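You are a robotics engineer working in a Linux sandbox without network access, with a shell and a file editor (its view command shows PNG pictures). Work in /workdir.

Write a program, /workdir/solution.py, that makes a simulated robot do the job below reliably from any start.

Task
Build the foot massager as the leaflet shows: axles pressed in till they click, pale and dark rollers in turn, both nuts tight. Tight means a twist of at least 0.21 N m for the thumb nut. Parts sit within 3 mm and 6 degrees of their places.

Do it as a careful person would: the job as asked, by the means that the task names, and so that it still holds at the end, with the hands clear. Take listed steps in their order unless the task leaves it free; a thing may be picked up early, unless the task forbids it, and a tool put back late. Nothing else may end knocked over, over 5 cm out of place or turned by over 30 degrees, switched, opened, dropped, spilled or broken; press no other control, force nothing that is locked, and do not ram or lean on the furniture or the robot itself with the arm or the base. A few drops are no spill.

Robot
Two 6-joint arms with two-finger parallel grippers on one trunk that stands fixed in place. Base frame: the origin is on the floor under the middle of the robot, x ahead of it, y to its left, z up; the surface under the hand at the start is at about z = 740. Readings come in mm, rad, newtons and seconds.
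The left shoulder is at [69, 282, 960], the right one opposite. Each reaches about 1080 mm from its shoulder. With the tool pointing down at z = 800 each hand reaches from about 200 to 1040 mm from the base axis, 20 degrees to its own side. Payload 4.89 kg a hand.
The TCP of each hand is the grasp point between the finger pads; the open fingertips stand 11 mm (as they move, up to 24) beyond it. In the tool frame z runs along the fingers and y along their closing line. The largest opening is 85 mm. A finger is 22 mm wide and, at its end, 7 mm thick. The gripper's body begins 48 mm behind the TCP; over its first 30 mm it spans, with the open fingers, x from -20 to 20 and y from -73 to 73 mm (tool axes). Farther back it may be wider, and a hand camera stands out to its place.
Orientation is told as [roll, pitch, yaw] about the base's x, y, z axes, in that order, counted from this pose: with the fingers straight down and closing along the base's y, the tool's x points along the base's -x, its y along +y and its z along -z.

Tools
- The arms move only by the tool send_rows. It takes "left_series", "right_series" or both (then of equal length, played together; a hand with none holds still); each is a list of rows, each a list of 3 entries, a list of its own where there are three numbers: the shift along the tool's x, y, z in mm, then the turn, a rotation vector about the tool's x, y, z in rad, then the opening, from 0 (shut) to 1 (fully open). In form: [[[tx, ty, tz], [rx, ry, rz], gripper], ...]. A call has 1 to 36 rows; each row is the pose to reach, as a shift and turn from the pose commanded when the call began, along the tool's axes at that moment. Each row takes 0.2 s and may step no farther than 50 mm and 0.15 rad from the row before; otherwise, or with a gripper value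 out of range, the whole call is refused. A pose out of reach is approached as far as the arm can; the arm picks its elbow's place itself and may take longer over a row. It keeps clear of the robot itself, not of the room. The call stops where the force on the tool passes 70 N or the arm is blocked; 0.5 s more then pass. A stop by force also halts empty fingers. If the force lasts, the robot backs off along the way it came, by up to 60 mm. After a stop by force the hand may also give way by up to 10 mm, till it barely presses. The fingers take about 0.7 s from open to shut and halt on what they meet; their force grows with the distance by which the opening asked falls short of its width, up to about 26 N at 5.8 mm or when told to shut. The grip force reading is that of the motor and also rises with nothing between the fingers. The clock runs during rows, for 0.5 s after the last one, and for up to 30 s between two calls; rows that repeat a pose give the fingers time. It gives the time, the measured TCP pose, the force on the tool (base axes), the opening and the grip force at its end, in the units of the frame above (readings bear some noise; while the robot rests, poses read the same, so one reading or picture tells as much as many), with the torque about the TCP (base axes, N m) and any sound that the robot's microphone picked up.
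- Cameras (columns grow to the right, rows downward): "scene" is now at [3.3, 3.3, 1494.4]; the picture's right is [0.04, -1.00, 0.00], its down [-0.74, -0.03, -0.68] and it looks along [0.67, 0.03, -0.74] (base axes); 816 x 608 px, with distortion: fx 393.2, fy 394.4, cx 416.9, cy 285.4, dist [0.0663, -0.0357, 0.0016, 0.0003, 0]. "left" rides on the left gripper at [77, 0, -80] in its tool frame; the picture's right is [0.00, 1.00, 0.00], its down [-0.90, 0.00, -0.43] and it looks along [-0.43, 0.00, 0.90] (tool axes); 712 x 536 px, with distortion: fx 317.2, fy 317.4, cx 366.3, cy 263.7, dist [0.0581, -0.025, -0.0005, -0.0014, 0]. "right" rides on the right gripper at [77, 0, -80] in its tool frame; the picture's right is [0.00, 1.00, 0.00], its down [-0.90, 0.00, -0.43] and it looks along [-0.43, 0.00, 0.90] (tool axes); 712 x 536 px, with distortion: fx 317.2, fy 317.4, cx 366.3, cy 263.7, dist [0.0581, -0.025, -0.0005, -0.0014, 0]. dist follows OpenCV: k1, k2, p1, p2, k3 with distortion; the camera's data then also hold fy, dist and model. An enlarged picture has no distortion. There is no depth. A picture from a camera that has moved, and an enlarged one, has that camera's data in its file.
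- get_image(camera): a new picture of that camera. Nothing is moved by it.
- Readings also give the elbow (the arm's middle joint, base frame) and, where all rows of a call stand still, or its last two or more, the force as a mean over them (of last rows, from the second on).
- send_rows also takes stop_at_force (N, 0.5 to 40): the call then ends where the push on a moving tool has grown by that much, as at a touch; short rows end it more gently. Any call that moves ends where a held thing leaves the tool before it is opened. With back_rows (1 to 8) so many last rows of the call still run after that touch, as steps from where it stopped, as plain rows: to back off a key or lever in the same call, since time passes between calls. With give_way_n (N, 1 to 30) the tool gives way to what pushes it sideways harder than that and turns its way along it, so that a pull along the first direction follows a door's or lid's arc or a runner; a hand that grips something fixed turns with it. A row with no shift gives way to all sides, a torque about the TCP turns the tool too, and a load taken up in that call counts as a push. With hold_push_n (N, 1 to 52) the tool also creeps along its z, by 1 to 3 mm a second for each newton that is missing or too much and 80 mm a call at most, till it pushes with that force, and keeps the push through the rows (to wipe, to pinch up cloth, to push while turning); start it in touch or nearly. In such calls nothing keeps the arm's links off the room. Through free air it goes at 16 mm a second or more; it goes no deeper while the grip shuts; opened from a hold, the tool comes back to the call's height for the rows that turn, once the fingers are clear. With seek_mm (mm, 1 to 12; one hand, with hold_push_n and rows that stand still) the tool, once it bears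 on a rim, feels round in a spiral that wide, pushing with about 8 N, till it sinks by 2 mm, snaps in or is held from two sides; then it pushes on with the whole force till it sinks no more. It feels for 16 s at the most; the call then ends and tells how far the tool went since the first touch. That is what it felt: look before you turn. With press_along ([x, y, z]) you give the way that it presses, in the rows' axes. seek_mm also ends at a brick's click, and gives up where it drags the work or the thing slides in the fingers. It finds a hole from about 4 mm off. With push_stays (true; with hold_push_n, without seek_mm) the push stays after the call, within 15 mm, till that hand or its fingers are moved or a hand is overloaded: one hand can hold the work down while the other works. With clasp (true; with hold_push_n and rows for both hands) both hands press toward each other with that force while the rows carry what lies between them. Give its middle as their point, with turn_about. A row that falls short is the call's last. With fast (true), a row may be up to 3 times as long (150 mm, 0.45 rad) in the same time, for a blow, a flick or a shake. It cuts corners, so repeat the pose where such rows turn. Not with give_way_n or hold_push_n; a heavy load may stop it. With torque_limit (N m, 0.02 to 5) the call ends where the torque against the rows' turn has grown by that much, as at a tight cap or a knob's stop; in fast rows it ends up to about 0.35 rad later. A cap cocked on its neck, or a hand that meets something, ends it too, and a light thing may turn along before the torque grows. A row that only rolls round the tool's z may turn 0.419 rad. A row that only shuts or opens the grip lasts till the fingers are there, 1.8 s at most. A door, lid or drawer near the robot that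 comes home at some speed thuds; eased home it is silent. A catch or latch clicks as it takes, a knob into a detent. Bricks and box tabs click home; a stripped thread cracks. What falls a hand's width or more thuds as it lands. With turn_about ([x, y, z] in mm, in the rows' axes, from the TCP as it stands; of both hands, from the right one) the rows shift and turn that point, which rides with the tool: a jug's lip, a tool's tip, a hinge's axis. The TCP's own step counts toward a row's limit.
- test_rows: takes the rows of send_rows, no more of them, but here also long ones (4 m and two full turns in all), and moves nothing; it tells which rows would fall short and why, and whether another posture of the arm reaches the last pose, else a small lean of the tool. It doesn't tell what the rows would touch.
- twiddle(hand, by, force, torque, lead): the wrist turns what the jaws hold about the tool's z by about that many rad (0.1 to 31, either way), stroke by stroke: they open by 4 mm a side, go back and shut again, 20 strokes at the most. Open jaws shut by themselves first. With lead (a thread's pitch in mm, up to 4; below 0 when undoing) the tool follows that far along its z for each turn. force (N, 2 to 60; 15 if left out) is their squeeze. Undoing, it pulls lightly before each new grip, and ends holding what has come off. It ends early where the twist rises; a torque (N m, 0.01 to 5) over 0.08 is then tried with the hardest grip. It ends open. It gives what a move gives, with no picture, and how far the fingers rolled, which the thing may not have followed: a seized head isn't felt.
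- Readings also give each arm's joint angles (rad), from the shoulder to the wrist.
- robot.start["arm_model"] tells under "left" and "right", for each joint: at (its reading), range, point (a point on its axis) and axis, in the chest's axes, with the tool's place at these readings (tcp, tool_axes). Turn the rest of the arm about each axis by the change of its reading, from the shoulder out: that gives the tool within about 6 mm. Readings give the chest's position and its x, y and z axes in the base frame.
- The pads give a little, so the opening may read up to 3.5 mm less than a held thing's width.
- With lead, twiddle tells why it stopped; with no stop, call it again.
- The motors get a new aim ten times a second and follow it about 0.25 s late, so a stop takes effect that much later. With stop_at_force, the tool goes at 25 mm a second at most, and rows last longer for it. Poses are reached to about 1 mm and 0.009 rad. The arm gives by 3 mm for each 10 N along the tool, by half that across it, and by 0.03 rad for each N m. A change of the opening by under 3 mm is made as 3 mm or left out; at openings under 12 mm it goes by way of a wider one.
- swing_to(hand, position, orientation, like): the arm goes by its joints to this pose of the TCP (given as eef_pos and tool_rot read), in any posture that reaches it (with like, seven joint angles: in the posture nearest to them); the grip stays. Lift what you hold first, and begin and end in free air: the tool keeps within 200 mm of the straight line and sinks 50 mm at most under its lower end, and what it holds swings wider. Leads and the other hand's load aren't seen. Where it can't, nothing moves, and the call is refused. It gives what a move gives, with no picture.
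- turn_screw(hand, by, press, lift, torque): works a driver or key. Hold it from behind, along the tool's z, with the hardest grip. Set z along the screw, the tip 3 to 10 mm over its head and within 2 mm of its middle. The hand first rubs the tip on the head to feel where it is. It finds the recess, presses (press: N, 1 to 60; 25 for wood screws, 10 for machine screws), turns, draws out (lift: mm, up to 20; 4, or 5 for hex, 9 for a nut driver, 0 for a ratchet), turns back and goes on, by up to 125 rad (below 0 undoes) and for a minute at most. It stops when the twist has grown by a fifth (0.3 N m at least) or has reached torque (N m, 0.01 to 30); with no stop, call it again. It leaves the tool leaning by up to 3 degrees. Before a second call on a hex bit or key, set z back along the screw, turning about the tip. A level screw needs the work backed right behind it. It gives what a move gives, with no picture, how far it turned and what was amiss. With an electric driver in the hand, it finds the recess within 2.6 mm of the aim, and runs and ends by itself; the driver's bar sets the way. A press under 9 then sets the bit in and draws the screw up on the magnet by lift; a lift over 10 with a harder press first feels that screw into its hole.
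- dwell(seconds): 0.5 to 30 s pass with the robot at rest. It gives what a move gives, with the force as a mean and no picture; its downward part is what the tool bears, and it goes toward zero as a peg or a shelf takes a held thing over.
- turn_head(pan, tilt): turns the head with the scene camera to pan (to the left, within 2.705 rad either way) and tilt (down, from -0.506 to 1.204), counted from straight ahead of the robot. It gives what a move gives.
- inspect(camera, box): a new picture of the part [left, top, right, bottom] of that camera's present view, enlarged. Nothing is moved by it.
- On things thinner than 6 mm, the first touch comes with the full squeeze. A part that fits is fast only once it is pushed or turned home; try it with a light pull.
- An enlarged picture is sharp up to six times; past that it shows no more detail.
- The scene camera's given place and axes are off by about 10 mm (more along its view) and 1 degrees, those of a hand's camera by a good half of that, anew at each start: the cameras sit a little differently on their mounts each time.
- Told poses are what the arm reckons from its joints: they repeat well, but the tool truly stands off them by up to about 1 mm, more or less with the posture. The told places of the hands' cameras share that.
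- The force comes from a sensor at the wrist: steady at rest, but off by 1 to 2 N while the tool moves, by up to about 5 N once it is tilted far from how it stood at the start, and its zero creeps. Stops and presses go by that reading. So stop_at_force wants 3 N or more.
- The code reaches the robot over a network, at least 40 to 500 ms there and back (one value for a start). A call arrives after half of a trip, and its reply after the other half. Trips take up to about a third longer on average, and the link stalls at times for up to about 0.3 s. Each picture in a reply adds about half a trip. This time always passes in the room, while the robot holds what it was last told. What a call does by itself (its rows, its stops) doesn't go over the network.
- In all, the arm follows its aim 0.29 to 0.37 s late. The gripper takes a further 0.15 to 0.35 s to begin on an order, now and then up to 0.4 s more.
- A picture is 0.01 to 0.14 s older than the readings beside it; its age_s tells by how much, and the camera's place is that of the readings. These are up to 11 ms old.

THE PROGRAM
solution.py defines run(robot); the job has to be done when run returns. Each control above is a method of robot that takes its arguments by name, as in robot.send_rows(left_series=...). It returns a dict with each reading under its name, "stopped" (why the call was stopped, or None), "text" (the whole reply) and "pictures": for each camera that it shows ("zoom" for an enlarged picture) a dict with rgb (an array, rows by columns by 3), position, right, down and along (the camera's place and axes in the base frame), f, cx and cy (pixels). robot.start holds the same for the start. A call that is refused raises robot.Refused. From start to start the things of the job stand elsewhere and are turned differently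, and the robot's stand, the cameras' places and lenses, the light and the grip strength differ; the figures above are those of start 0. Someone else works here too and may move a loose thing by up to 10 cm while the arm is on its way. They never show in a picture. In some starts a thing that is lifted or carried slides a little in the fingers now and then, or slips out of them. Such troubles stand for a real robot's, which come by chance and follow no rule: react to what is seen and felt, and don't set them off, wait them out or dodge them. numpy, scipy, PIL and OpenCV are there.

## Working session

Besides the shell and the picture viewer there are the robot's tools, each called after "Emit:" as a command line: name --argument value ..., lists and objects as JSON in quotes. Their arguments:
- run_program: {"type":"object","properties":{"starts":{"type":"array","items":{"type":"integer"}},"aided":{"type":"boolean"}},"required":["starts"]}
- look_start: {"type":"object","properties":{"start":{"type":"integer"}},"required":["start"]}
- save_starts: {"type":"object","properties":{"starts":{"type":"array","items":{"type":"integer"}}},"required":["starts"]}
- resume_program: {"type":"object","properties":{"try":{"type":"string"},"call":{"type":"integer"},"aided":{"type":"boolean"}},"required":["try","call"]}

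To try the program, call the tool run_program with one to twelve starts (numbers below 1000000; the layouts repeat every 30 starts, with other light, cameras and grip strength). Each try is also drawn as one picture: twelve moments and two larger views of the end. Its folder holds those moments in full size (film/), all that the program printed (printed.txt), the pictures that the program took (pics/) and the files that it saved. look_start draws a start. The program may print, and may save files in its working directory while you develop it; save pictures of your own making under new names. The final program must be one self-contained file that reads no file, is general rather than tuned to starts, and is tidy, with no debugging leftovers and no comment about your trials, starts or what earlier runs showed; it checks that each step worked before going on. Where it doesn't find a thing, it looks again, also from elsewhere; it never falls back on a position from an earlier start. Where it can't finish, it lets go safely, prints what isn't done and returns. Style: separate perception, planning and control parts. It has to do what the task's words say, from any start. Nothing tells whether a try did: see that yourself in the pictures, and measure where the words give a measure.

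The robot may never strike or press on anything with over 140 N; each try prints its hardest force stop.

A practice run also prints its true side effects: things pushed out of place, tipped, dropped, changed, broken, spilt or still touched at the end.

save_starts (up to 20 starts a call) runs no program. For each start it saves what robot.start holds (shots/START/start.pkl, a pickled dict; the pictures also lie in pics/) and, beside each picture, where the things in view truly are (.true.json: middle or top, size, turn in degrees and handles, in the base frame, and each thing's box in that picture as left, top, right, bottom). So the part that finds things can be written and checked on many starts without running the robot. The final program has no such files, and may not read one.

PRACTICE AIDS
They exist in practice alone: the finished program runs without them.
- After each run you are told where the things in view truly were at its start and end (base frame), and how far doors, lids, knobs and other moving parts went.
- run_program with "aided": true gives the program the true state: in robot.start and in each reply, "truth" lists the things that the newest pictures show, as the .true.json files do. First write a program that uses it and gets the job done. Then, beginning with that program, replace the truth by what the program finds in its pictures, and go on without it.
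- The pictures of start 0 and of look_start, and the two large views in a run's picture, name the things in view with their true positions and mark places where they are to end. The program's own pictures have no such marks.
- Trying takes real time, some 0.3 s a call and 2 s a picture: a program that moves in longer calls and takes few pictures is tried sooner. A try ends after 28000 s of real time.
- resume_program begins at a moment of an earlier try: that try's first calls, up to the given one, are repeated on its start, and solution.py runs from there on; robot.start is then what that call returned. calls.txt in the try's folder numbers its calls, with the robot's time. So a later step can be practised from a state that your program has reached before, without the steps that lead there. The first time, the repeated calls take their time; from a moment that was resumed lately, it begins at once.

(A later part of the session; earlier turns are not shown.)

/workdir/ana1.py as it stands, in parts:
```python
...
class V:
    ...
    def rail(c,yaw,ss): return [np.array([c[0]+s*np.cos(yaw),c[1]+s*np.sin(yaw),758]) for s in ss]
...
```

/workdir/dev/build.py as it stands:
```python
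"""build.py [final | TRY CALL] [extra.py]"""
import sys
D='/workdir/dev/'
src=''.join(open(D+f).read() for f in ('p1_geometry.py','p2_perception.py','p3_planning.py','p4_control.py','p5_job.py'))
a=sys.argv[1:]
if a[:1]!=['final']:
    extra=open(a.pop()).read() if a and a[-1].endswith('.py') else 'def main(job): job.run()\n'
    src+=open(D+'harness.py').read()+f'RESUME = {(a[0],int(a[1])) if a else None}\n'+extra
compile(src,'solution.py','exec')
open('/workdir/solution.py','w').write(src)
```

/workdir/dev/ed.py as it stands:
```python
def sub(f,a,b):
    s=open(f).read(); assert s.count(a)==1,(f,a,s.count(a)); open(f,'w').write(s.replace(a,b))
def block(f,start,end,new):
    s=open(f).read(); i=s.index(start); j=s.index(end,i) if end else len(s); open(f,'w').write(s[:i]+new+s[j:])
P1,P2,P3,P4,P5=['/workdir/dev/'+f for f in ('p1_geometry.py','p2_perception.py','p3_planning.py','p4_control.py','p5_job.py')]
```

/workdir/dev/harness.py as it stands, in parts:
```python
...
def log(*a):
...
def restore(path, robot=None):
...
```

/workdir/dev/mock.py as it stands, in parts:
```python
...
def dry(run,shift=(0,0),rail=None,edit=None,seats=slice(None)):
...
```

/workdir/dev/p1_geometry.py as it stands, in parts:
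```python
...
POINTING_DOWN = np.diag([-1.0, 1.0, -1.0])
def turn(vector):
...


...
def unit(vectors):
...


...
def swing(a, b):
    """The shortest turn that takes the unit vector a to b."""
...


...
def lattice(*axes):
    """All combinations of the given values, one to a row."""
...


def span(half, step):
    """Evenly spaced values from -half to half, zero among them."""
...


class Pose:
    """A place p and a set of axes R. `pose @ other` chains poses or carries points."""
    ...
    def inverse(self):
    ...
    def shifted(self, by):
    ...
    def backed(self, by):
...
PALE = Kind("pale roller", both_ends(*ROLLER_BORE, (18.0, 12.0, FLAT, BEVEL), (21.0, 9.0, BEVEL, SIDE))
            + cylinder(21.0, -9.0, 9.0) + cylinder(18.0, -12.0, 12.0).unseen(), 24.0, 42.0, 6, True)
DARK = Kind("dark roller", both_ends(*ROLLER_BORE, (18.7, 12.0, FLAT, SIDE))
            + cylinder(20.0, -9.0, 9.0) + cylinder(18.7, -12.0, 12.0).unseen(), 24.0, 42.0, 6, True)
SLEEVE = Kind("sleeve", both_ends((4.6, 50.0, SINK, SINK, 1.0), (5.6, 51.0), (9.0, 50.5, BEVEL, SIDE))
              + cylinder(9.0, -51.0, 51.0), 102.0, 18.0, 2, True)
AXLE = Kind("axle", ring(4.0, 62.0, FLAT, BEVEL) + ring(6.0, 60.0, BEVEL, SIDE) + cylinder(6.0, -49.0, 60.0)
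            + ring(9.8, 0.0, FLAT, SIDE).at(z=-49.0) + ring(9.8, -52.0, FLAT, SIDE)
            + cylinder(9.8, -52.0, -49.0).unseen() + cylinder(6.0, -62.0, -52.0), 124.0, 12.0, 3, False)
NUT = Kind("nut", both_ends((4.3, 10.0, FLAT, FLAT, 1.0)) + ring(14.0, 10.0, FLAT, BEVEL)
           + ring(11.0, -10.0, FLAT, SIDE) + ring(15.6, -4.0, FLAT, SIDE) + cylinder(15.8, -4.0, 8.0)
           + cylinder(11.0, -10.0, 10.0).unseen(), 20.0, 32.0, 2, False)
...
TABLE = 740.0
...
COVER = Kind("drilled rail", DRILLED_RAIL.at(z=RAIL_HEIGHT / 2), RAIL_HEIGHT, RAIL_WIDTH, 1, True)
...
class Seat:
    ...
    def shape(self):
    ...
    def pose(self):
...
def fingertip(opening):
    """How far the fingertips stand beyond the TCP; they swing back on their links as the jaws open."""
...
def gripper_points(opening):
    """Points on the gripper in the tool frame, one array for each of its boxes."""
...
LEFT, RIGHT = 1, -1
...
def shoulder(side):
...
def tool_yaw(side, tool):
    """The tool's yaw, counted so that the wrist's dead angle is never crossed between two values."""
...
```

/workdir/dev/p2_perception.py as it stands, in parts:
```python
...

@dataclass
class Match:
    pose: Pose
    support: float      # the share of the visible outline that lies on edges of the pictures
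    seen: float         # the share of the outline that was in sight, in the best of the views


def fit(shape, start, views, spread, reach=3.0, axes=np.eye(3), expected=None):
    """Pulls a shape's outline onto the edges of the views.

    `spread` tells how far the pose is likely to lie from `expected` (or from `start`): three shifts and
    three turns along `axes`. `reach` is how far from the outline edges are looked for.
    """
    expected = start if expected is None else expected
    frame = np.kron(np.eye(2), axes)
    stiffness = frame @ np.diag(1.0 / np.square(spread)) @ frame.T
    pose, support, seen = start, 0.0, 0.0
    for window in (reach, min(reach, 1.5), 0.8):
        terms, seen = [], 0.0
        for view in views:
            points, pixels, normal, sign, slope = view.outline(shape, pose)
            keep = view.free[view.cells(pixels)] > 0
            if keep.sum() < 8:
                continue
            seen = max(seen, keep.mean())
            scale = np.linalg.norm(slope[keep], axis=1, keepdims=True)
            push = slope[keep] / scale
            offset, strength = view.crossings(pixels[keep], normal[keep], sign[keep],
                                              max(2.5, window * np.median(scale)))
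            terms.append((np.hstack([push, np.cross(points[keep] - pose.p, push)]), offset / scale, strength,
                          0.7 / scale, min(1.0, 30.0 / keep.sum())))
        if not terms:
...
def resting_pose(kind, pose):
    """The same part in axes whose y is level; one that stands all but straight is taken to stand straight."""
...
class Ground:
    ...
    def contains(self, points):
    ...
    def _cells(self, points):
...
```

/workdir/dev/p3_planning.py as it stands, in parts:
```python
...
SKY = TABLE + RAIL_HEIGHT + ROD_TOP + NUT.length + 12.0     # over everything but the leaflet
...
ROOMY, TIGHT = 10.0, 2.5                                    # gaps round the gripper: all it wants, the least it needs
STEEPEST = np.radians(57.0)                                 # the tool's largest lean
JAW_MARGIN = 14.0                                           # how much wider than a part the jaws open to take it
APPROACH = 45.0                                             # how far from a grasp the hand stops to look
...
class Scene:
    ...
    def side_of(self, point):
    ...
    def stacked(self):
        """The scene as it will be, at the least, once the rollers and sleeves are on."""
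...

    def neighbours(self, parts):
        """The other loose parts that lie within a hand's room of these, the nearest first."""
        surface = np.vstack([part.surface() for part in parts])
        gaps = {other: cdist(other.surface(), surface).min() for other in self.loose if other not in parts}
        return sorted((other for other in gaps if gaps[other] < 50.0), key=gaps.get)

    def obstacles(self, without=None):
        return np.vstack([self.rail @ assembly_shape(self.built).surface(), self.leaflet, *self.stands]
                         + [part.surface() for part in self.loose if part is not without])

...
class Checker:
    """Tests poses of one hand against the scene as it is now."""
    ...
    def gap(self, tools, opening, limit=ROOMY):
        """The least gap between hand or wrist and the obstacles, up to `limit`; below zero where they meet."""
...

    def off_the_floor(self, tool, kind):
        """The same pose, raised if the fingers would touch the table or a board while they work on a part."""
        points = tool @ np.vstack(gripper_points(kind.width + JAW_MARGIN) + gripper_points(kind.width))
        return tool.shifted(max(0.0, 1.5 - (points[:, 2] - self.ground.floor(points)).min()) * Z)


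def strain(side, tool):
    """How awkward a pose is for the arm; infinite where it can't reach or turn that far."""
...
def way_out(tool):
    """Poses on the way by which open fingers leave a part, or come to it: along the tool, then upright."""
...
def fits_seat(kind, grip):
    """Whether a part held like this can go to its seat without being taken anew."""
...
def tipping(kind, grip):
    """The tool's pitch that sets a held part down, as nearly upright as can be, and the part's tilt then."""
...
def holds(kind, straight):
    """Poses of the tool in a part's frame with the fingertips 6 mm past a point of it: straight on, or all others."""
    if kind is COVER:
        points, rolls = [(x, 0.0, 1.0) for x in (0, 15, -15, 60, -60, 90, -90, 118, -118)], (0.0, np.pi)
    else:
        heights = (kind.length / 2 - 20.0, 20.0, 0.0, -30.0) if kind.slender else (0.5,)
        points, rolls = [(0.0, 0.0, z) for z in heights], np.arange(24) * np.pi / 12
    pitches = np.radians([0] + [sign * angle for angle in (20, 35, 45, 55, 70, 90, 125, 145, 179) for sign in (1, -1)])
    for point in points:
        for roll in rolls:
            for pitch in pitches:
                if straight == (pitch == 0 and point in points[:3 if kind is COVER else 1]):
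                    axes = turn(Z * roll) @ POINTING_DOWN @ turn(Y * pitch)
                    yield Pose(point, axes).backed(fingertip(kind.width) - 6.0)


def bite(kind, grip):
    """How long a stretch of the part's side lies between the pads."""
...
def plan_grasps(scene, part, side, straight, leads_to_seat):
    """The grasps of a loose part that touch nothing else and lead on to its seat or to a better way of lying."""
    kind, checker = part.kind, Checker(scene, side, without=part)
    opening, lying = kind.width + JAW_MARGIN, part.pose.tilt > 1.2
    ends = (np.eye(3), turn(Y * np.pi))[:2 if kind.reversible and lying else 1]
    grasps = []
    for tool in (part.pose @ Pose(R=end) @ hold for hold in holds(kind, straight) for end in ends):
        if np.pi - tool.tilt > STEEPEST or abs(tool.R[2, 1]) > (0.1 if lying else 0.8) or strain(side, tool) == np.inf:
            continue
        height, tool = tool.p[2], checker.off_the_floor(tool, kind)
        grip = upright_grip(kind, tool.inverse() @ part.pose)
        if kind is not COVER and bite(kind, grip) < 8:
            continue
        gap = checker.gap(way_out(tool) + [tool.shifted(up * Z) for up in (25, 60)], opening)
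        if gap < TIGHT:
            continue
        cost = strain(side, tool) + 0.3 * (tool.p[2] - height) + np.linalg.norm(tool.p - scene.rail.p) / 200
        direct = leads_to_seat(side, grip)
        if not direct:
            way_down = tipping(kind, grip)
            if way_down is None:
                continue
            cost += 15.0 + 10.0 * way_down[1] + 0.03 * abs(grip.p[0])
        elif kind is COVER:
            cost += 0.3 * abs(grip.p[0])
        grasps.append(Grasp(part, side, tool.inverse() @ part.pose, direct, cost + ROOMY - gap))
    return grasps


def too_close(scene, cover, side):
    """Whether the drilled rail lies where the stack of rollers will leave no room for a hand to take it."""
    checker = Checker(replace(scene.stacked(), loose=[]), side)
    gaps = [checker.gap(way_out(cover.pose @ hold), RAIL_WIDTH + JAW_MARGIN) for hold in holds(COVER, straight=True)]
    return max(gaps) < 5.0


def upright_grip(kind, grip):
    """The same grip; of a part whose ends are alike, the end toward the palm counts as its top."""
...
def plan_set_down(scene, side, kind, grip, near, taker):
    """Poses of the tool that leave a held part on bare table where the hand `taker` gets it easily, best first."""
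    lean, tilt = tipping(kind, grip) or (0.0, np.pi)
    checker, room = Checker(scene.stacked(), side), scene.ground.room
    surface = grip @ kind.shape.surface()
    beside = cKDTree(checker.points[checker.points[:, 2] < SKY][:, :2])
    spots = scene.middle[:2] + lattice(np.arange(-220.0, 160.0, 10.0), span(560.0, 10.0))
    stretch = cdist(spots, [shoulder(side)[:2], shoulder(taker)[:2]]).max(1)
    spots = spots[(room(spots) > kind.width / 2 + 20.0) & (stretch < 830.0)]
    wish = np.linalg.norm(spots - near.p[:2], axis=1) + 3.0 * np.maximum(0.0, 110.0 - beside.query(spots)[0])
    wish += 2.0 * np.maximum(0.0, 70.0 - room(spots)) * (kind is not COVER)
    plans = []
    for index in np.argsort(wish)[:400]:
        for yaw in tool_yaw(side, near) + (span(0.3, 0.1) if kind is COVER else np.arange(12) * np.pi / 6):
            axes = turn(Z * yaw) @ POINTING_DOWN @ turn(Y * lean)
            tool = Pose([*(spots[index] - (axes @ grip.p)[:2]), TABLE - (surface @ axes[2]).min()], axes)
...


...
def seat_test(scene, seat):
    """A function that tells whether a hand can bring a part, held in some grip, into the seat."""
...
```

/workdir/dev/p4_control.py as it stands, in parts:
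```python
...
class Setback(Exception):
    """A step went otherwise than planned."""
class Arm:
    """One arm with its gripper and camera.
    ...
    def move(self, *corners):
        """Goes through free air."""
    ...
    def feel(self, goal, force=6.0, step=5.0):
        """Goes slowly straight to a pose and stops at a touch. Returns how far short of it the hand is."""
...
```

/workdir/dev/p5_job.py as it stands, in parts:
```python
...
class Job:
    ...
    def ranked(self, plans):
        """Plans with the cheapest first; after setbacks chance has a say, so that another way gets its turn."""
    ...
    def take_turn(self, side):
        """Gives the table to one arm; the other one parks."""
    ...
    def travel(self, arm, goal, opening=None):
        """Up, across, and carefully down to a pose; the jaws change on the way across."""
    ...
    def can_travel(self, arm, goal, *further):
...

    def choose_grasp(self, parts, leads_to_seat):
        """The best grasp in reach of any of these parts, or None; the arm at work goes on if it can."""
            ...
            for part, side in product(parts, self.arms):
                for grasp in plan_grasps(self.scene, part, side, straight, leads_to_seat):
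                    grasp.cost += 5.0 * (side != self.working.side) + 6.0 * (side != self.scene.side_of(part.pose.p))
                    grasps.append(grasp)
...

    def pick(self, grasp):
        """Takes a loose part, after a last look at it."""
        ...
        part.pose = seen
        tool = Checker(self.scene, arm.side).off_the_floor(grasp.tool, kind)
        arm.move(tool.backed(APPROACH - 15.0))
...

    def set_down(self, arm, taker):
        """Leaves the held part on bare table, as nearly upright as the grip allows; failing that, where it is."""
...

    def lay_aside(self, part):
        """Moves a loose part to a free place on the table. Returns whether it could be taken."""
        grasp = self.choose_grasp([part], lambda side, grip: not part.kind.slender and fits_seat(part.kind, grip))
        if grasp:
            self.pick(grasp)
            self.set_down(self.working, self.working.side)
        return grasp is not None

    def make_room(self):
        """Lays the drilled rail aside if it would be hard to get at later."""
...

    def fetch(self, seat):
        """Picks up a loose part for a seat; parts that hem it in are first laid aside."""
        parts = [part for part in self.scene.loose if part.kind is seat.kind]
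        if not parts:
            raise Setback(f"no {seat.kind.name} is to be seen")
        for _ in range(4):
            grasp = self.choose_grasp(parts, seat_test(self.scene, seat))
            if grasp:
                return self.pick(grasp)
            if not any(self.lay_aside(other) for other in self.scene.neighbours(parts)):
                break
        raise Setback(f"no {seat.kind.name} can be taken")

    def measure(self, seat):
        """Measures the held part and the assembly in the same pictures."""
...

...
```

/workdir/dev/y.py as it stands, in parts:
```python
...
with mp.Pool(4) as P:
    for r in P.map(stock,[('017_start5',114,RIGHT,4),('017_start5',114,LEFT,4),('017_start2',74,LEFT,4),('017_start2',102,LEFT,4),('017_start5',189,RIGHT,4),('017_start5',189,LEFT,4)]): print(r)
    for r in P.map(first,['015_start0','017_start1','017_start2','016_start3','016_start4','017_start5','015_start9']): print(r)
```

```bash
cd /workdir; cat > dev/x.py <<'E'
exec(open('/workdir/dev/mock.py').read())
import collections
def lying(kind,p,axis):
    def edit(sc):
        ps=[q for q in sc.loose if q.kind is kind]; ps[0].pose=resting_pose(kind,Pose(p,swing(Z,unit(np.array(axis,float)))))
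    return edit
def plan_set_down(scene, side, kind, grip, near, taker):
    lean, tilt = tipping(kind, grip) or (0.0, np.pi)
    checker, room = Checker(scene.stacked(), side), scene.ground.room
    surface = grip @ kind.shape.surface()
    beside = cKDTree(checker.points[checker.points[:, 2] < SKY][:, :2])
    spots = scene.middle[:2] + lattice(np.arange(-220.0, 160.0, 10.0), span(560.0, 10.0))
    stretch = cdist(spots, [shoulder(side)[:2], shoulder(taker)[:2]]).max(1)
    spots = spots[(room(spots) > kind.width / 2 + 20.0) & (stretch < 830.0)]
    wish = np.linalg.norm(spots - near.p[:2], axis=1) + 3.0 * np.maximum(0.0, 110.0 - beside.query(spots)[0])
    wish += 2.0 * np.maximum(0.0, 70.0 - room(spots)) * (kind is not COVER)
    C=collections.Counter(); print(len(spots))
    im=cv2.cvtColor(np.clip(scene.ground.distance*2,0,255).astype(np.uint8),cv2.COLOR_GRAY2BGR); im[scene.ground._cells(checker.points)]=(255,0,0)
    for n,index in enumerate(np.argsort(wish)):
        ok=0
        for yaw in tool_yaw(side, near) + (span(0.3, 0.1) if kind is COVER else np.arange(12) * np.pi / 6):
            axes = turn(Z * yaw) @ POINTING_DOWN @ turn(Y * lean)
            tool = Pose([*(spots[index] - (axes @ grip.p)[:2]), TABLE - (surface @ axes[2]).min()], axes)
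            footprint = tool @ surface
            if room(footprint).min() < 10.0 or beside.query(footprint[:, :2])[0].min() < 10.0:
                C['foot']+=1; continue
            tool = checker.off_the_floor(tool, kind)
            again = Pose((tool @ grip).p + 18.0 * Z, turn(Z * yaw) @ POINTING_DOWN)
            if strain(side,tool)==np.inf: C['strain']+=1
            elif checker.gap(way_out(tool), kind.width + JAW_MARGIN)<=6: C['gap']+=1
            elif checker.gap([again], kind.width + JAW_MARGIN)<=6: C['again']+=1
            else: C['ok']+=1; ok=1
        im[scene.ground._cells(spots[index][None])]=(0,255,0) if ok else (0,0,255) if n<400 else (0,200,255)
        if n==400: print(C)
    print(C); cv2.imwrite('/workdir/v/a.png',cv2.resize(im[::-1,::-1],None,fx=3,fy=3,interpolation=0)); sys.exit()
dry('017_start5',edit=lying(AXLE,(640,30,747),(.1,1,-.03)),seats=slice(2,3))
E
python3 dev/x.py
```

```text
917
Counter({'foot': 4654, 'gap': 157, 'again': 1})
Counter({'foot': 8798, 'ok': 1403, 'strain': 451, 'gap': 351, 'again': 1})
```

View /workdir/v/a.png

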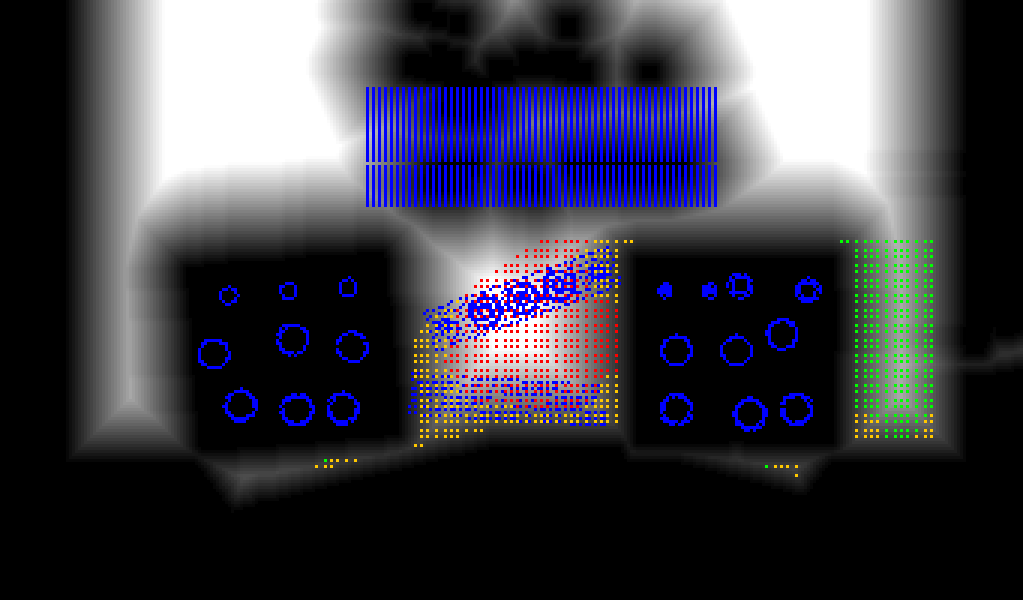

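```bash
cd /workdir; python3 - <<'E'
exec(open('/workdir/dev/ed.py').read())
block(P3,'    def neighbours(self, parts):','    def obstacles(self','')
sub(P3,'''def too_close(scene, cover, side):''','''def in_the_way(scene, grasp):
    """The other loose parts that the hand would touch in making a grasp."""
    opening = grasp.part.kind.width + JAW_MARGIN
    return [other for other in scene.loose if other is not grasp.part
            and Checker(replace(scene, loose=[other]), grasp.side).gap(way_out(grasp.tool), opening) < TIGHT]


def too_close(scene, cover, side):''')
sub(P3,'np.arange(-220.0, 160.0, 10.0), span(560.0, 10.0))','np.arange(-220.0, 240.0, 10.0), span(600.0, 10.0))')
sub(P3,'''    spots = spots[(room(spots) > kind.width / 2 + 20.0) & (stretch < 830.0)]''','''    spots = spots[(np.minimum(room(spots), beside.query(spots)[0]) > kind.width / 2 + 20.0) & (stretch < 830.0)]''')
sub(P3,'np.argsort(wish)[:400]','np.argsort(wish)')
sub(P5,'''    def choose_grasp(self, parts, leads_to_seat):''','''    def choose_grasp(self, scene, parts, leads_to_seat):''')
sub(P5,'''                for grasp in plan_grasps(self.scene, part, side, straight, leads_to_seat):
                    grasp.cost += 5.0 * (side != self.working.side) + 6.0 * (side != self.scene.side_of(part.pose.p))''','''                for grasp in plan_grasps(scene, part, side, straight, leads_to_seat):
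                    grasp.cost += 5.0 * (side != self.working.side) + 6.0 * (side != scene.side_of(part.pose.p))''')
block(P5,'    def lay_aside(self, part):','    def make_room(self):','''    def lay_aside(self, part):
        """Moves a loose part to a free place on the table, if it can be taken."""
        kind = part.kind
        grasp = self.choose_grasp(self.scene, [part], lambda _, grip: not kind.slender and fits_seat(kind, grip))
        if grasp:
            self.pick(grasp)
            self.set_down(self.working, self.working.side)

''')
block(P5,'    def fetch(self, seat):','    def measure(self, seat):','''    def fetch(self, seat):
        """Picks up a loose part for a seat; parts that hem it in are first laid aside."""
        scene, leads_to_seat = self.scene, seat_test(self.scene, seat)
        parts = [part for part in scene.loose if part.kind is seat.kind]
        grasp = self.choose_grasp(scene, parts, leads_to_seat)
        if grasp is None and (wish := self.choose_grasp(replace(scene, loose=[]), parts, leads_to_seat)):
            for other in in_the_way(scene, wish):
                self.lay_aside(other)
            grasp = self.choose_grasp(scene, [wish.part], leads_to_seat)
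        if grasp is None:
            raise Setback(f"no {seat.kind.name} can be taken" if parts else f"no {seat.kind.name} is to be seen")
        self.pick(grasp)

''')
E
cat > dev/x.py <<'E'
exec(open('/workdir/dev/mock.py').read())
import multiprocessing as mp
def lying(kind,p,axis):
    def edit(sc):
        ps=[q for q in sc.loose if q.kind is kind]; ps[0].pose=resting_pose(kind,Pose(p,swing(Z,unit(np.array(axis,float)))))
    return edit
ax=[p for p in restore('017_start2',114).scene.loose if p.kind is AXLE][0].pose
J=[('017_start2',lying(AXLE,ax.p,ax.axis),slice(2,3)),
   ('017_start2',lying(AXLE,ax.p+(-3,-15,0),ax.axis),slice(2,3)),
   ('017_start5',lying(AXLE,(640,30,747),(.1,1,-.03)),slice(2,3)),
   ('017_start5',lying(AXLE,(640,30,747),(.1,-1,-.03)),slice(2,3)),
   ('017_start5',lying(AXLE,(595,300,755),(0,1,-.03)),slice(2,3)),
   ('017_start5',lying(SLEEVE,(670,-230,757),(0,1,0)),slice(16,17)),
   ('017_start5',lying(SLEEVE,(660,5,749),(-.34,.94,0)),slice(16,17)),
   ('017_start5',lying(SLEEVE,(745,36,749),(-.34,.94,0)),slice(16,17)),
   ('017_start5',lying(PALE,(655,4,752),(0,0,1)),slice(13,14)),
   ('017_start5',lying(DARK,(655,4,752),(0,0,1)),slice(14,15)),
   ('017_start5',lying(DARK,(655,4,761),(-.34,.94,0)),slice(14,15)),
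   ('017_start5',lying(DARK,(660,6,761),(.94,.34,0)),slice(14,15)),
   ('017_start5',lying(DARK,(745,36,752),(0,0,1)),slice(14,15)),
   ('017_start5',lying(NUT,(660,6,750),(0,0,1)),slice(19,20)),
   ('017_start5',lying(NUT,(660,6,750),(0,0,-1)),slice(19,20)),
   ('017_start5',lying(NUT,(690,-80,756),(-.34,.94,0)),slice(19,20)),
   ]
def go(i):
    global TAG; TAG=i
    r,e,s=J[i]; dry(r,edit=e,seats=s)
with mp.Pool(4) as P: P.map(go,range(len(J)),1)
E
python3 dev/x.py | sort -n;  awk 'length>120' dev/p[1-5]*.py
```

```text
0 017_start2 (0, 0) [772. -60. 757.] 120 27s |L-45v[711, 444]L90v[881, 374]L-55
1 017_start2 (0, 0) [772. -60. 757.] 120 6s |FAIL left axle: no axle can be taken
2 017_start5 (0, 0) [700.  21. 756.] 109 22s |R-125v[845, -345]R-90v[845, -345]R-55
3 017_start5 (0, 0) [700.  21. 756.] 109 30s |Rv[835, -345]R-45
4 017_start5 (0, 0) [700.  21. 756.] 109 9s |L-45
5 017_start5 (0, 0) [700.  21. 756.] 109 15s |R-55
6 017_start5 (0, 0) [700.  21. 756.] 109 7s |FAIL left sleeve: no sleeve can be taken
7 017_start5 (0, 0) [700.  21. 756.] 109 7s |FAIL left sleeve: no sleeve can be taken
8 017_start5 (0, 0) [700.  21. 756.] 109 20s |R-20v[635, -45]R
9 017_start5 (0, 0) [700.  21. 756.] 109 20s |R-20v[635, -45]R
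10 017_start5 (0, 0) [700.  21. 756.] 109 2s |FAIL left dark roller of layer 4: no dark roller can be taken
11 017_start5 (0, 0) [700.  21. 756.] 109 22s |R55v[635, -85]R
12 017_start5 (0, 0) [700.  21. 756.] 109 22s |L35v[765, 125]L
13 017_start5 (0, 0) [700.  21. 756.] 109 10s |R-45v[575, -35]R
14 017_start5 (0, 0) [700.  21. 756.] 109 16s |L-125v[575, -35]L70v[575, -35]R
15 017_start5 (0, 0) [700.  21. 756.] 109 1s |FAIL left nut: no nut can be taken
```

```bash
cd /workdir; python3 - <<'E'
exec(open('/workdir/dev/ed.py').read())
sub(P3,'''heights = (kind.length / 2 - 20.0, 20.0, 0.0, -30.0) if kind.slender else (0.5,)''','''heights = (kind.length / 2 - 20.0, 20.0, 0.0, -30.0) if kind.slender else (0.5, kind.length / 2 - 4.0)''')
sub(P3,'''        if kind is not COVER and bite(kind, grip) < 8:
            continue
''','''        depth = 14 if kind is COVER else min(14, bite(kind, grip))
        if depth < 8:
            continue
''')
sub(P3,'''        cost = strain(side, tool) + 0.3 * (tool.p[2] - height) + np.linalg.norm(tool.p - scene.rail.p) / 200
''','''        cost = strain(side, tool) + 0.3 * (tool.p[2] - height) + np.linalg.norm(tool.p - scene.rail.p) / 200
        cost += 14 - depth
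''')
sub(P3,'''def too_close(scene, cover, side):''','''@dataclass
class Nudge:
    side: int
    start: Pose
    end: Pose
    cost: float


def plan_nudges(scene, part, side):
    """Strokes of the shut fingertips that push a part, which can't be grasped where it is, toward more room."""
    checker, surface, middle = Checker(scene, side, without=part), part.surface(), part.pose.p
    nudges = []
    for yaw in part.pose.heading + np.arange(8) * np.pi / 4:
        across, ahead = turn(Z * yaw)[:, :2].T
        shifts = np.outer((15.0, 30.0, 45.0), ahead)
        squeezed = checker.tree.query(surface + shifts[:, None])[0].min() < 1.5
        if squeezed or not scene.ground.contains(middle + 2.5 * shifts).all():
            continue
        behind = middle + (((surface - middle) @ ahead).min() - 18.0) * ahead - 4.0 * Z
        for sense, lean, aside in lattice((0.0, np.pi), span(0.7, 0.35), span(7.0, 7.0)):
            axes = turn(Z * (yaw + sense)) @ POINTING_DOWN @ turn(Y * lean)
            start = checker.off_the_floor(Pose(behind + aside * across, axes).backed(fingertip(0.0)), 0.0)
            stroke = [start.shifted(shift) for shift in 1.25 * shifts]
            if checker.gap(way_out(start) + stroke + way_out(stroke[-1]), 0.0) >= TIGHT:
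                cost = strain(side, start) + 0.2 * abs(aside) + 3.0 * (1 - abs(ahead @ part.pose.axis))
                cost -= np.linalg.norm(middle + shifts[-1] - scene.rail.p) / 10
                nudges.append(Nudge(side, start, stroke[-1], cost))
    return [nudge for nudge in nudges if nudge.cost < np.inf]


def too_close(scene, cover, side):''')
sub(P3,'''    def off_the_floor(self, tool, kind):
        """The same pose, raised if the fingers would touch the table or a board while they work on a part."""
        points = tool @ np.vstack(gripper_points(kind.width + JAW_MARGIN) + gripper_points(kind.width))''','''    def off_the_floor(self, tool, width):
        """The same pose, raised if the fingers would touch the table or a board while they shut to that width."""
        points = tool @ np.vstack(gripper_points(width + JAW_MARGIN) + gripper_points(width))''')
sub(P3,'checker.off_the_floor(tool, kind)\n        grip','checker.off_the_floor(tool, kind.width)\n        grip')
sub(P3,'checker.off_the_floor(tool, kind)\n            again','checker.off_the_floor(tool, kind.width)\n            again')
sub(P5,'off_the_floor(grasp.tool, kind)','off_the_floor(grasp.tool, kind.width)')
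block(P5,'    def fetch(self, seat):','    def measure(self, seat):','''    def nudge(self, parts):
        """Pushes one of these parts a little way with the shut fingertips."""
        plans = [plan for part, side in product(parts, self.arms) for plan in plan_nudges(self.scene, part, side)]
        for plan in self.ranked(plans)[:12]:
            arm = self.take_turn(plan.side)
            if self.can_travel(arm, plan.start.backed(APPROACH), plan.start, plan.end):
                self.travel(arm, plan.start.backed(APPROACH), 0.0)
                if arm.feel(plan.start) < 3.0:
                    arm.feel(plan.end, force=5.0)
                arm.move(arm.aim.backed(APPROACH))
                return

    def fetch(self, seat):
        """Picks up a loose part for a seat. If it is hemmed in, other parts are laid aside or it is pushed clear."""
        scene, leads_to_seat = self.scene, seat_test(self.scene, seat)
        parts = [part for part in scene.loose if part.kind is seat.kind]
        if not parts:
            raise Setback(f"no {seat.kind.name} is to be seen")
        grasp = self.choose_grasp(scene, parts, leads_to_seat)
        if grasp is None and (wish := self.choose_grasp(replace(scene, loose=[]), parts, leads_to_seat)):
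            for other in in_the_way(scene, wish):
                self.lay_aside(other)
            grasp = self.choose_grasp(scene, [wish.part], leads_to_seat)
        if grasp is None:
            self.nudge(parts)
            raise Setback(f"the {seat.kind.name} can't be taken where it lay")
        self.pick(grasp)

''')
E
cat >> dev/mock.py <<'E'
_nu=Job.nudge
def _nu2(s,parts):
    s.robot.skip=parts[0]; s.robot.grip=0; _feel=Arm.feel; moves=[]
    def f(a,goal,**k): moves.append((a.aim.p,goal)); return _feel(a,goal,**k)
    Arm.feel=f; _nu(s,parts); Arm.feel=_feel
    if moves:
        d=moves[-1][1].p-moves[-1][0]; parts[0].pose=parts[0].pose.shifted(d*.82); s.robot.log.append(f' push{d[:2].round().astype(int).tolist()}lean{180-np.degrees(moves[-1][1].tilt):.0f} ')
Job.nudge=_nu2
_co=Job.complete
def _co2(s,seat):
    for k in range(4):
        try: return _co(s,seat)
        except Setback as e:
            if 'where it lay' not in str(e) or k==3: raise
Job.complete=_co2
E
sed -i 's/P.map(go,range(len(J)),1)/P.map(go,[0,1,6,7,10,15,8,13],1)/' dev/x.py
python3 dev/x.py | sort -n;  awk 'length>120' dev/p[1-5]*.py; python3 --version
```

```text
0 017_start2 (0, 0) [772. -60. 757.] 120 29s |Lv[711, 444]L90v[881, 374]L-55
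1 017_start2 (0, 0) [772. -60. 757.] 120 28s |Lv[721, 444]L90v[881, 374]L-55 gap -0 left axle at [703. 172. 783.]
6 017_start5 (0, 0) [700.  21. 756.] 109 38s | push[19, -53]lean20  push[19, -53]lean20  push[19, -53]lean20  push[19, -53]lean20 FAIL left sleeve: the sleeve can't be taken where it lay
7 017_start5 (0, 0) [700.  21. 756.] 109 37s |FAIL left sleeve: the sleeve can't be taken where it lay
8 017_start5 (0, 0) [700.  21. 756.] 109 22s |R-20v[635, -45]R
10 017_start5 (0, 0) [700.  21. 756.] 109 55s | push[19, -53]lean20  push[19, -53]lean20  push[19, -53]lean40 Rv[835, -345]Rv[645, -65]R-55v[625, -465]R
13 017_start5 (0, 0) [700.  21. 756.] 109 20s |L55v[575, -35]R
15 017_start5 (0, 0) [700.  21. 756.] 109 29s | push[19, -53]lean40 R-125v[585, -65]R55v[585, -65]R
Python 3.13.15
```

```bash
cd /workdir; cat > dev/y.py <<'E'
exec(open('/workdir/dev/mock.py').read())
import collections
def fetch(job,seat):
    sc=job.scene; part=[p for p in sc.loose if p.kind is SLEEVE][0]; kind=SLEEVE; p0=part.pose
    for k in (0,1,1.5,2):
      part.pose=p0.shifted(np.array([15.6,-43.5,0])*k)
      for side in (RIGHT,LEFT):
        checker=Checker(sc,side,without=part); C=collections.Counter(); best=-99
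        for tool in (part.pose @ Pose(R=end) @ hold for hold in holds(kind, False) for end in (np.eye(3), turn(Y * np.pi))):
            if np.pi - tool.tilt > STEEPEST or abs(tool.R[2, 1]) > .1: continue
            if strain(side, tool) == np.inf: C['strain']+=1; continue
            tool=checker.off_the_floor(tool,kind.width); grip=upright_grip(kind, tool.inverse() @ part.pose)
            if bite(kind,grip)<8: C['bite']+=1; continue
            gap = checker.gap(way_out(tool) + [tool.shifted(up * Z) for up in (25, 60)], 32); best=max(best,gap)
            C['gap' if gap<TIGHT else 'ok' if tipping(kind,grip) else 'tip']+=1
        print(part.pose.p,side,dict(C),best)
    sys.exit()
Job.fetch=fetch
def lying(kind,p,axis):
    def edit(sc):
        ps=[q for q in sc.loose if q.kind is kind]; ps[0].pose=resting_pose(kind,Pose(p,swing(Z,unit(np.array(axis,float)))))
    return edit
dry('017_start5',edit=lying(SLEEVE,(660,5,749),(-.34,.94,0)),seats=slice(16,17))
E
python3 dev/y.py
```

```text
[660.   5. 749.] -1 {'bite': 18, 'gap': 94} -14.89824014552363
[660.   5. 749.] 1 {'strain': 26, 'gap': 78, 'bite': 8} -14.89824014552363
[675.6 -38.5 749. ] -1 {'bite': 20, 'gap': 92} -5.7756096084258814
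[675.6 -38.5 749. ] 1 {'strain': 36, 'gap': 68, 'bite': 8} -16.521728570345715
[683.4  -60.25 749.  ] -1 {'bite': 20, 'gap': 92} -3.8897662825696244
[683.4  -60.25 749.  ] 1 {'strain': 40, 'gap': 64, 'bite': 8} -10.55296606401506
[691.2 -82.  749. ] -1 {'bite': 20, 'gap': 92} -0.9764414705283144
[691.2 -82.  749. ] 1 {'strain': 44, 'gap': 60, 'bite': 8} -15.349156935909797
```

```bash
cd /workdir; for d in runs/00[89]* runs/01[0-6]*; do echo "$d: $(grep -c '^== .*call' $d/log.txt 2>/dev/null) steps; $(grep -hE 'SETBACK|thud' $d/log.txt 2>/dev/null | sed -E 's/.*heard/heard/' | cut -c1-70 | uniq -c | head -4 | tr -s ' ' | tr '\n' ';')"; done
```

```text
runs/008_start0:  steps; 
runs/008_start1:  steps; 
runs/008_start10:  steps; 
runs/008_start11:  steps; 
runs/008_start2:  steps; 
runs/008_start3:  steps; 
runs/008_start4:  steps; 
runs/008_start5:  steps; 
runs/008_start6:  steps; 
runs/008_start7:  steps; 
runs/008_start8:  steps; 
runs/008_start9:  steps; 
runs/009_start0:  steps; 
runs/010_start0:  steps; 
runs/011_start0: 5 steps;  1 !! SETBACK the dark roller is no longer where it was;
runs/012_start0: 17 steps;  1 !! SETBACK the dark roller is no longer where it was;
runs/013_start0: 12 steps;  1 !! SETBACK the right hand was held up: out of reach; 1 !! SETBACK the rod rail is not where it was; 1 heard': 'thud'}; 1 !! SETBACK the nut is not in the hand;
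runs/014_start0: 10 steps;  1 !! SETBACK the nut is not in the hand; 2 !! SETBACK the right hand was held up: out of reach; 1 !! SETBACK the nut is not in the hand; 1 !! SETBACK too many setbacks;
runs/014_start2: 9 steps;  2 !! SETBACK the nut is not in the hand; 1 !! SETBACK the nut is no longer where it was; 1 !! SETBACK too many setbacks;
runs/014_start9: 7 steps;  1 !! SETBACK the left camera's pictures of the rails disagree; 3 !! SETBACK the drilled rail won't go in; 1 !! SETBACK too many setbacks;
runs/015_start0: 9 steps;  1 !! SETBACK the nut is no longer where it was;
runs/015_start2: 7 steps; 
runs/015_start9: 13 steps;  2 !! SETBACK the nut is no longer where it was; 1 !! SETBACK the right nut is not tight;
runs/016_start1: 31 steps;  1 !! SETBACK the dark roller is no longer where it was; 7 !! SETBACK the hand can't get at the place of the left sleeve;
runs/016_start3: 17 steps;  1 !! SETBACK the axle is not in the hand; 7 !! SETBACK the axle is no longer where it was;
runs/016_start4: 32 steps;  1 !! SETBACK the middle pale roller of layer 2 doesn't show in its place; 1 !! SETBACK the right hand was held up: out of reach; 2 !! SETBACK the left hand was held up: out of reach;
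runs/016_start5: 15 steps;  1 !! SETBACK the axle is not in the hand; 6 !! SETBACK no axle is to be seen;
```

```bash
cd /workdir; python3 dev/build.py; python3 -m pyflakes solution.py 2>&1 | head
```

```text
python3.13: No module named pyflakes
```

Emit:
run_program --starts '[36,37,40,41]'

```text
start 36: the program ran to its end; ended at 1655 s after 545 calls; force stops 0; side effects: none; picture: runs/018_start36/film.png
truly, at the start (base frame, mm): rod rail middle [753.0, 19.0, 816.0], turned 135.0 degrees; pale roller middle [588.0, 360.0, 760.0], turned -84.0 degrees; dark roller middle [680.0, -235.0, 760.0], turned -90.0 degrees; pale roller middle [602.0, -235.0, 760.0], turned -90.0 degrees; dark roller middle [646.0, 372.0, 760.0], turned 19.0 degrees; pale roller middle [597.0, 280.0, 760.0], turned -84.0 degrees; dark roller middle [739.0, -330.0, 760.0], turned 15.0 degrees; pale roller middle [602.0, -315.0, 760.0], turned -90.0 degrees; dark roller middle [678.0, 277.0, 760.0], turned 178.0 degrees; pale roller middle [577.0, 177.0, 760.0], turned 159.0 degrees; dark roller middle [680.0, -395.0, 760.0], turned -90.0 degrees; pale roller middle [602.0, -395.0, 760.0], turned -90.0 degrees; dark roller middle [683.0, 209.0, 760.0], turned -84.0 degrees; spacer sleeve middle [760.0, -220.0, 799.0], turned -90.0 degrees; spacer sleeve middle [760.0, -280.0, 799.0], turned -90.0 degrees; drilled rail middle [579.0, -30.0, 749.0], turned -96.0 degrees
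truly, at the end (base frame, mm): rod rail middle [754.0, 17.0, 816.0], turned 135.0 degrees; pale roller middle [754.0, 17.0, 797.0], turned -137.0 degrees; dark roller middle [754.0, 17.0, 821.0], turned -145.0 degrees; pale roller middle [790.0, -20.0, 821.0], turned -147.0 degrees; dark roller middle [790.0, -19.0, 797.0], turned -34.0 degrees; pale roller middle [717.0, 54.0, 773.0], turned -121.0 degrees; dark roller middle [717.0, 54.0, 845.0], turned -124.0 degrees; pale roller middle [717.0, 54.0, 821.0], turned -136.0 degrees; dark roller middle [717.0, 54.0, 797.0], turned 135.0 degrees; pale roller middle [790.0, -19.0, 773.0], turned 130.0 degrees; dark roller middle [790.0, -20.0, 845.0], turned -118.0 degrees; pale roller middle [754.0, 17.0, 845.0], turned -124.0 degrees; dark roller middle [754.0, 17.0, 773.0], turned -77.0 degrees; spacer sleeve middle [830.0, -59.0, 809.0], turned -145.0 degrees; spacer sleeve middle [677.0, 94.0, 809.0], turned -119.0 degrees; drilled rail middle [754.0, 18.0, 869.0], turned 135.0 degrees
Setback: the dark roller is no longer where it was.
Setback: the dark roller is not in the hand.
Setback: the drilled rail won't line up.
The foot massager is built and both nuts are tight.

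start 37: the program ran to its end; ended at 1545 s after 556 calls; force stops 0; side effects: none; picture: runs/018_start37/film.png
truly, at the start (base frame, mm): rod rail middle [672.0, -36.0, 816.0], turned -87.0 degrees; pale roller middle [545.0, 347.0, 760.0], turned -87.0 degrees; dark roller middle [630.0, -235.0, 760.0], turned -90.0 degrees; pale roller middle [569.0, -220.0, 760.0], turned 70.0 degrees; dark roller middle [623.0, 368.0, 760.0], turned 170.0 degrees; pale roller middle [549.0, 268.0, 760.0], turned -87.0 degrees; dark roller middle [777.0, -305.0, 752.0], turned 26.0 degrees; pale roller middle [552.0, -315.0, 760.0], turned -90.0 degrees; dark roller middle [628.0, 280.0, 760.0], turned 90.0 degrees; pale roller middle [553.0, 188.0, 760.0], turned -87.0 degrees; dark roller middle [655.0, -363.0, 760.0], turned -12.0 degrees; pale roller middle [526.0, -385.0, 760.0], turned -107.0 degrees; dark roller middle [648.0, 220.0, 760.0], turned -170.0 degrees; spacer sleeve middle [710.0, -220.0, 799.0], turned -90.0 degrees; spacer sleeve middle [710.0, -280.0, 799.0], turned -90.0 degrees; drilled rail middle [545.0, -42.0, 749.0], turned 65.0 degrees
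truly, at the end (base frame, mm): rod rail middle [671.0, -37.0, 816.0], turned -86.0 degrees; pale roller middle [671.0, -36.0, 797.0], turned -172.0 degrees; dark roller middle [671.0, -37.0, 821.0], turned 3.0 degrees; pale roller middle [674.0, -88.0, 821.0], turned 154.0 degrees; dark roller middle [667.0, 15.0, 797.0], turned 67.0 degrees; pale roller middle [667.0, 15.0, 773.0], turned -161.0 degrees; dark roller middle [668.0, 16.0, 845.0], turned 114.0 degrees; pale roller middle [668.0, 15.0, 821.0], turned 21.0 degrees; dark roller middle [674.0, -89.0, 797.0], turned 1.0 degrees; pale roller middle [674.0, -89.0, 773.0], turned -154.0 degrees; dark roller middle [674.0, -88.0, 845.0], turned 84.0 degrees; pale roller middle [671.0, -37.0, 845.0], turned 6.0 degrees; dark roller middle [671.0, -37.0, 773.0], turned 130.0 degrees; spacer sleeve middle [677.0, -144.0, 809.0], turned 17.0 degrees; spacer sleeve middle [664.0, 71.0, 809.0], turned -3.0 degrees; drilled rail middle [670.0, -37.0, 869.0], turned 93.0 degrees
Setback: the drilled rail won't line up.
Setback: the drilled rail is not in the hand.
Setback: the nut is not in the hand.
The foot massager is built and both nuts are tight.

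start 40: the program ran to its end; ended at 2717 s after 966 calls; force stops 0; side effects: none; picture: runs/018_start40/film.png
truly, at the start (base frame, mm): rod rail middle [688.0, -11.0, 816.0], turned 96.0 degrees; pale roller middle [589.0, 371.0, 760.0], turned -89.0 degrees; dark roller middle [680.0, -235.0, 760.0], turned -90.0 degrees; pale roller middle [602.0, -235.0, 760.0], turned -90.0 degrees; dark roller middle [651.0, 379.0, 760.0], turned 129.0 degrees; pale roller middle [590.0, 291.0, 760.0], turned -89.0 degrees; dark roller middle [680.0, -315.0, 760.0], turned -90.0 degrees; pale roller middle [753.0, -418.0, 760.0], turned -156.0 degrees; dark roller middle [668.0, 292.0, 760.0], turned -89.0 degrees; pale roller middle [591.0, 211.0, 760.0], turned -89.0 degrees; dark roller middle [825.0, -358.0, 752.0], turned -180.0 degrees; pale roller middle [595.0, -424.0, 760.0], turned -142.0 degrees; dark roller middle [669.0, 212.0, 760.0], turned -89.0 degrees; spacer sleeve middle [760.0, -220.0, 799.0], turned -90.0 degrees; spacer sleeve middle [760.0, -280.0, 799.0], turned -90.0 degrees; drilled rail middle [600.0, -28.0, 749.0], turned -87.0 degrees
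truly, at the end (base frame, mm): rod rail middle [688.0, -11.0, 816.0], turned 96.0 degrees; pale roller middle [689.0, -11.0, 797.0], turned 165.0 degrees; dark roller middle [689.0, -11.0, 821.0], turned 3.0 degrees; pale roller middle [694.0, -63.0, 821.0], turned 6.0 degrees; dark roller middle [683.0, 40.0, 797.0], turned 25.0 degrees; pale roller middle [683.0, 40.0, 773.0], turned -176.0 degrees; dark roller middle [694.0, -63.0, 845.0], turned 11.0 degrees; pale roller middle [684.0, 40.0, 821.0], turned -48.0 degrees; dark roller middle [694.0, -64.0, 797.0], turned -177.0 degrees; pale roller middle [693.0, -63.0, 773.0], turned -171.0 degrees; dark roller middle [825.0, -358.0, 752.0], turned -180.0 degrees; pale roller middle [689.0, -11.0, 845.0], turned -31.0 degrees; dark roller middle [689.0, -11.0, 773.0], turned -170.0 degrees; spacer sleeve middle [760.0, -220.0, 799.0], turned -90.0 degrees; spacer sleeve middle [760.0, -280.0, 799.0], turned -90.0 degrees; drilled rail middle [575.0, -35.0, 749.0], turned -87.0 degrees
Setback: no dark roller is to be seen.
Setback: no dark roller is to be seen.
Setback: no dark roller is to be seen.
Setback: no dark roller is to be seen.
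Setback: no dark roller is to be seen.
Setback: no dark roller is to be seen.
Setback: no dark roller is to be seen.
Setback: no dark roller is to be seen.
Setback: no dark roller is to be seen.
Setback: no dark roller is to be seen.
Setback: no dark roller is to be seen.
Setback: no dark roller is to be seen.
Not done: left dark roller of layer 4, right sleeve, left sleeve, drilled rail, right nut, left nut.

start 41: the program ran to its end; ended at 2244 s after 722 calls; force stops 0; side effects: none; picture: runs/018_start41/film.png
truly, at the start (base frame, mm): rod rail middle [681.0, 84.0, 816.0], turned -95.0 degrees; pale roller middle [575.0, 477.0, 760.0], turned -120.0 degrees; dark roller middle [683.0, -138.0, 760.0], turned -88.0 degrees; pale roller middle [575.0, -145.0, 760.0], turned 41.0 degrees; dark roller middle [660.0, 477.0, 760.0], turned -67.0 degrees; pale roller middle [598.0, 375.0, 760.0], turned -94.0 degrees; dark roller middle [673.0, -204.0, 760.0], turned 100.0 degrees; pale roller middle [608.0, -220.0, 760.0], turned -88.0 degrees; dark roller middle [713.0, 387.0, 760.0], turned -95.0 degrees; pale roller middle [592.0, 295.0, 760.0], turned -94.0 degrees; dark roller middle [710.0, -308.0, 760.0], turned -158.0 degrees; pale roller middle [580.0, -294.0, 760.0], turned -69.0 degrees; dark roller middle [670.0, 289.0, 760.0], turned -94.0 degrees; spacer sleeve middle [763.0, -120.0, 799.0], turned -88.0 degrees; spacer sleeve middle [765.0, -180.0, 799.0], turned -88.0 degrees; drilled rail middle [582.0, 66.0, 749.0], turned -92.0 degrees
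truly, at the end (base frame, mm): rod rail middle [681.0, 91.0, 816.0], turned -95.0 degrees; pale roller middle [682.0, 91.0, 845.0], turned 129.0 degrees; dark roller middle [677.0, 40.0, 797.0], turned -18.0 degrees; pale roller middle [686.0, 143.0, 773.0], turned 104.0 degrees; dark roller middle [677.0, 39.0, 845.0], turned 176.0 degrees; pale roller middle [686.0, 143.0, 821.0], turned 162.0 degrees; dark roller middle [682.0, 91.0, 773.0], turned 159.0 degrees; pale roller middle [682.0, 91.0, 797.0], turned -7.0 degrees; dark roller middle [682.0, 90.0, 821.0], turned 158.0 degrees; pale roller middle [677.0, 39.0, 773.0], turned 152.0 degrees; dark roller middle [686.0, 143.0, 797.0], turned -77.0 degrees; pale roller middle [677.0, 39.0, 821.0], turned 15.0 degrees; dark roller middle [686.0, 143.0, 845.0], turned 34.0 degrees; spacer sleeve middle [671.0, -17.0, 809.0], turned -19.0 degrees; spacer sleeve middle [692.0, 198.0, 809.0], turned 7.0 degrees; drilled rail middle [682.0, 90.0, 869.0], turned -95.0 degrees
Setback: the dark roller is no longer where it was.
Setback: the dark roller is no longer where it was.
Setback: no dark roller is to be seen.
Setback: the left sleeve doesn't show in its place.
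The foot massager is built and both nuts are tight.
```

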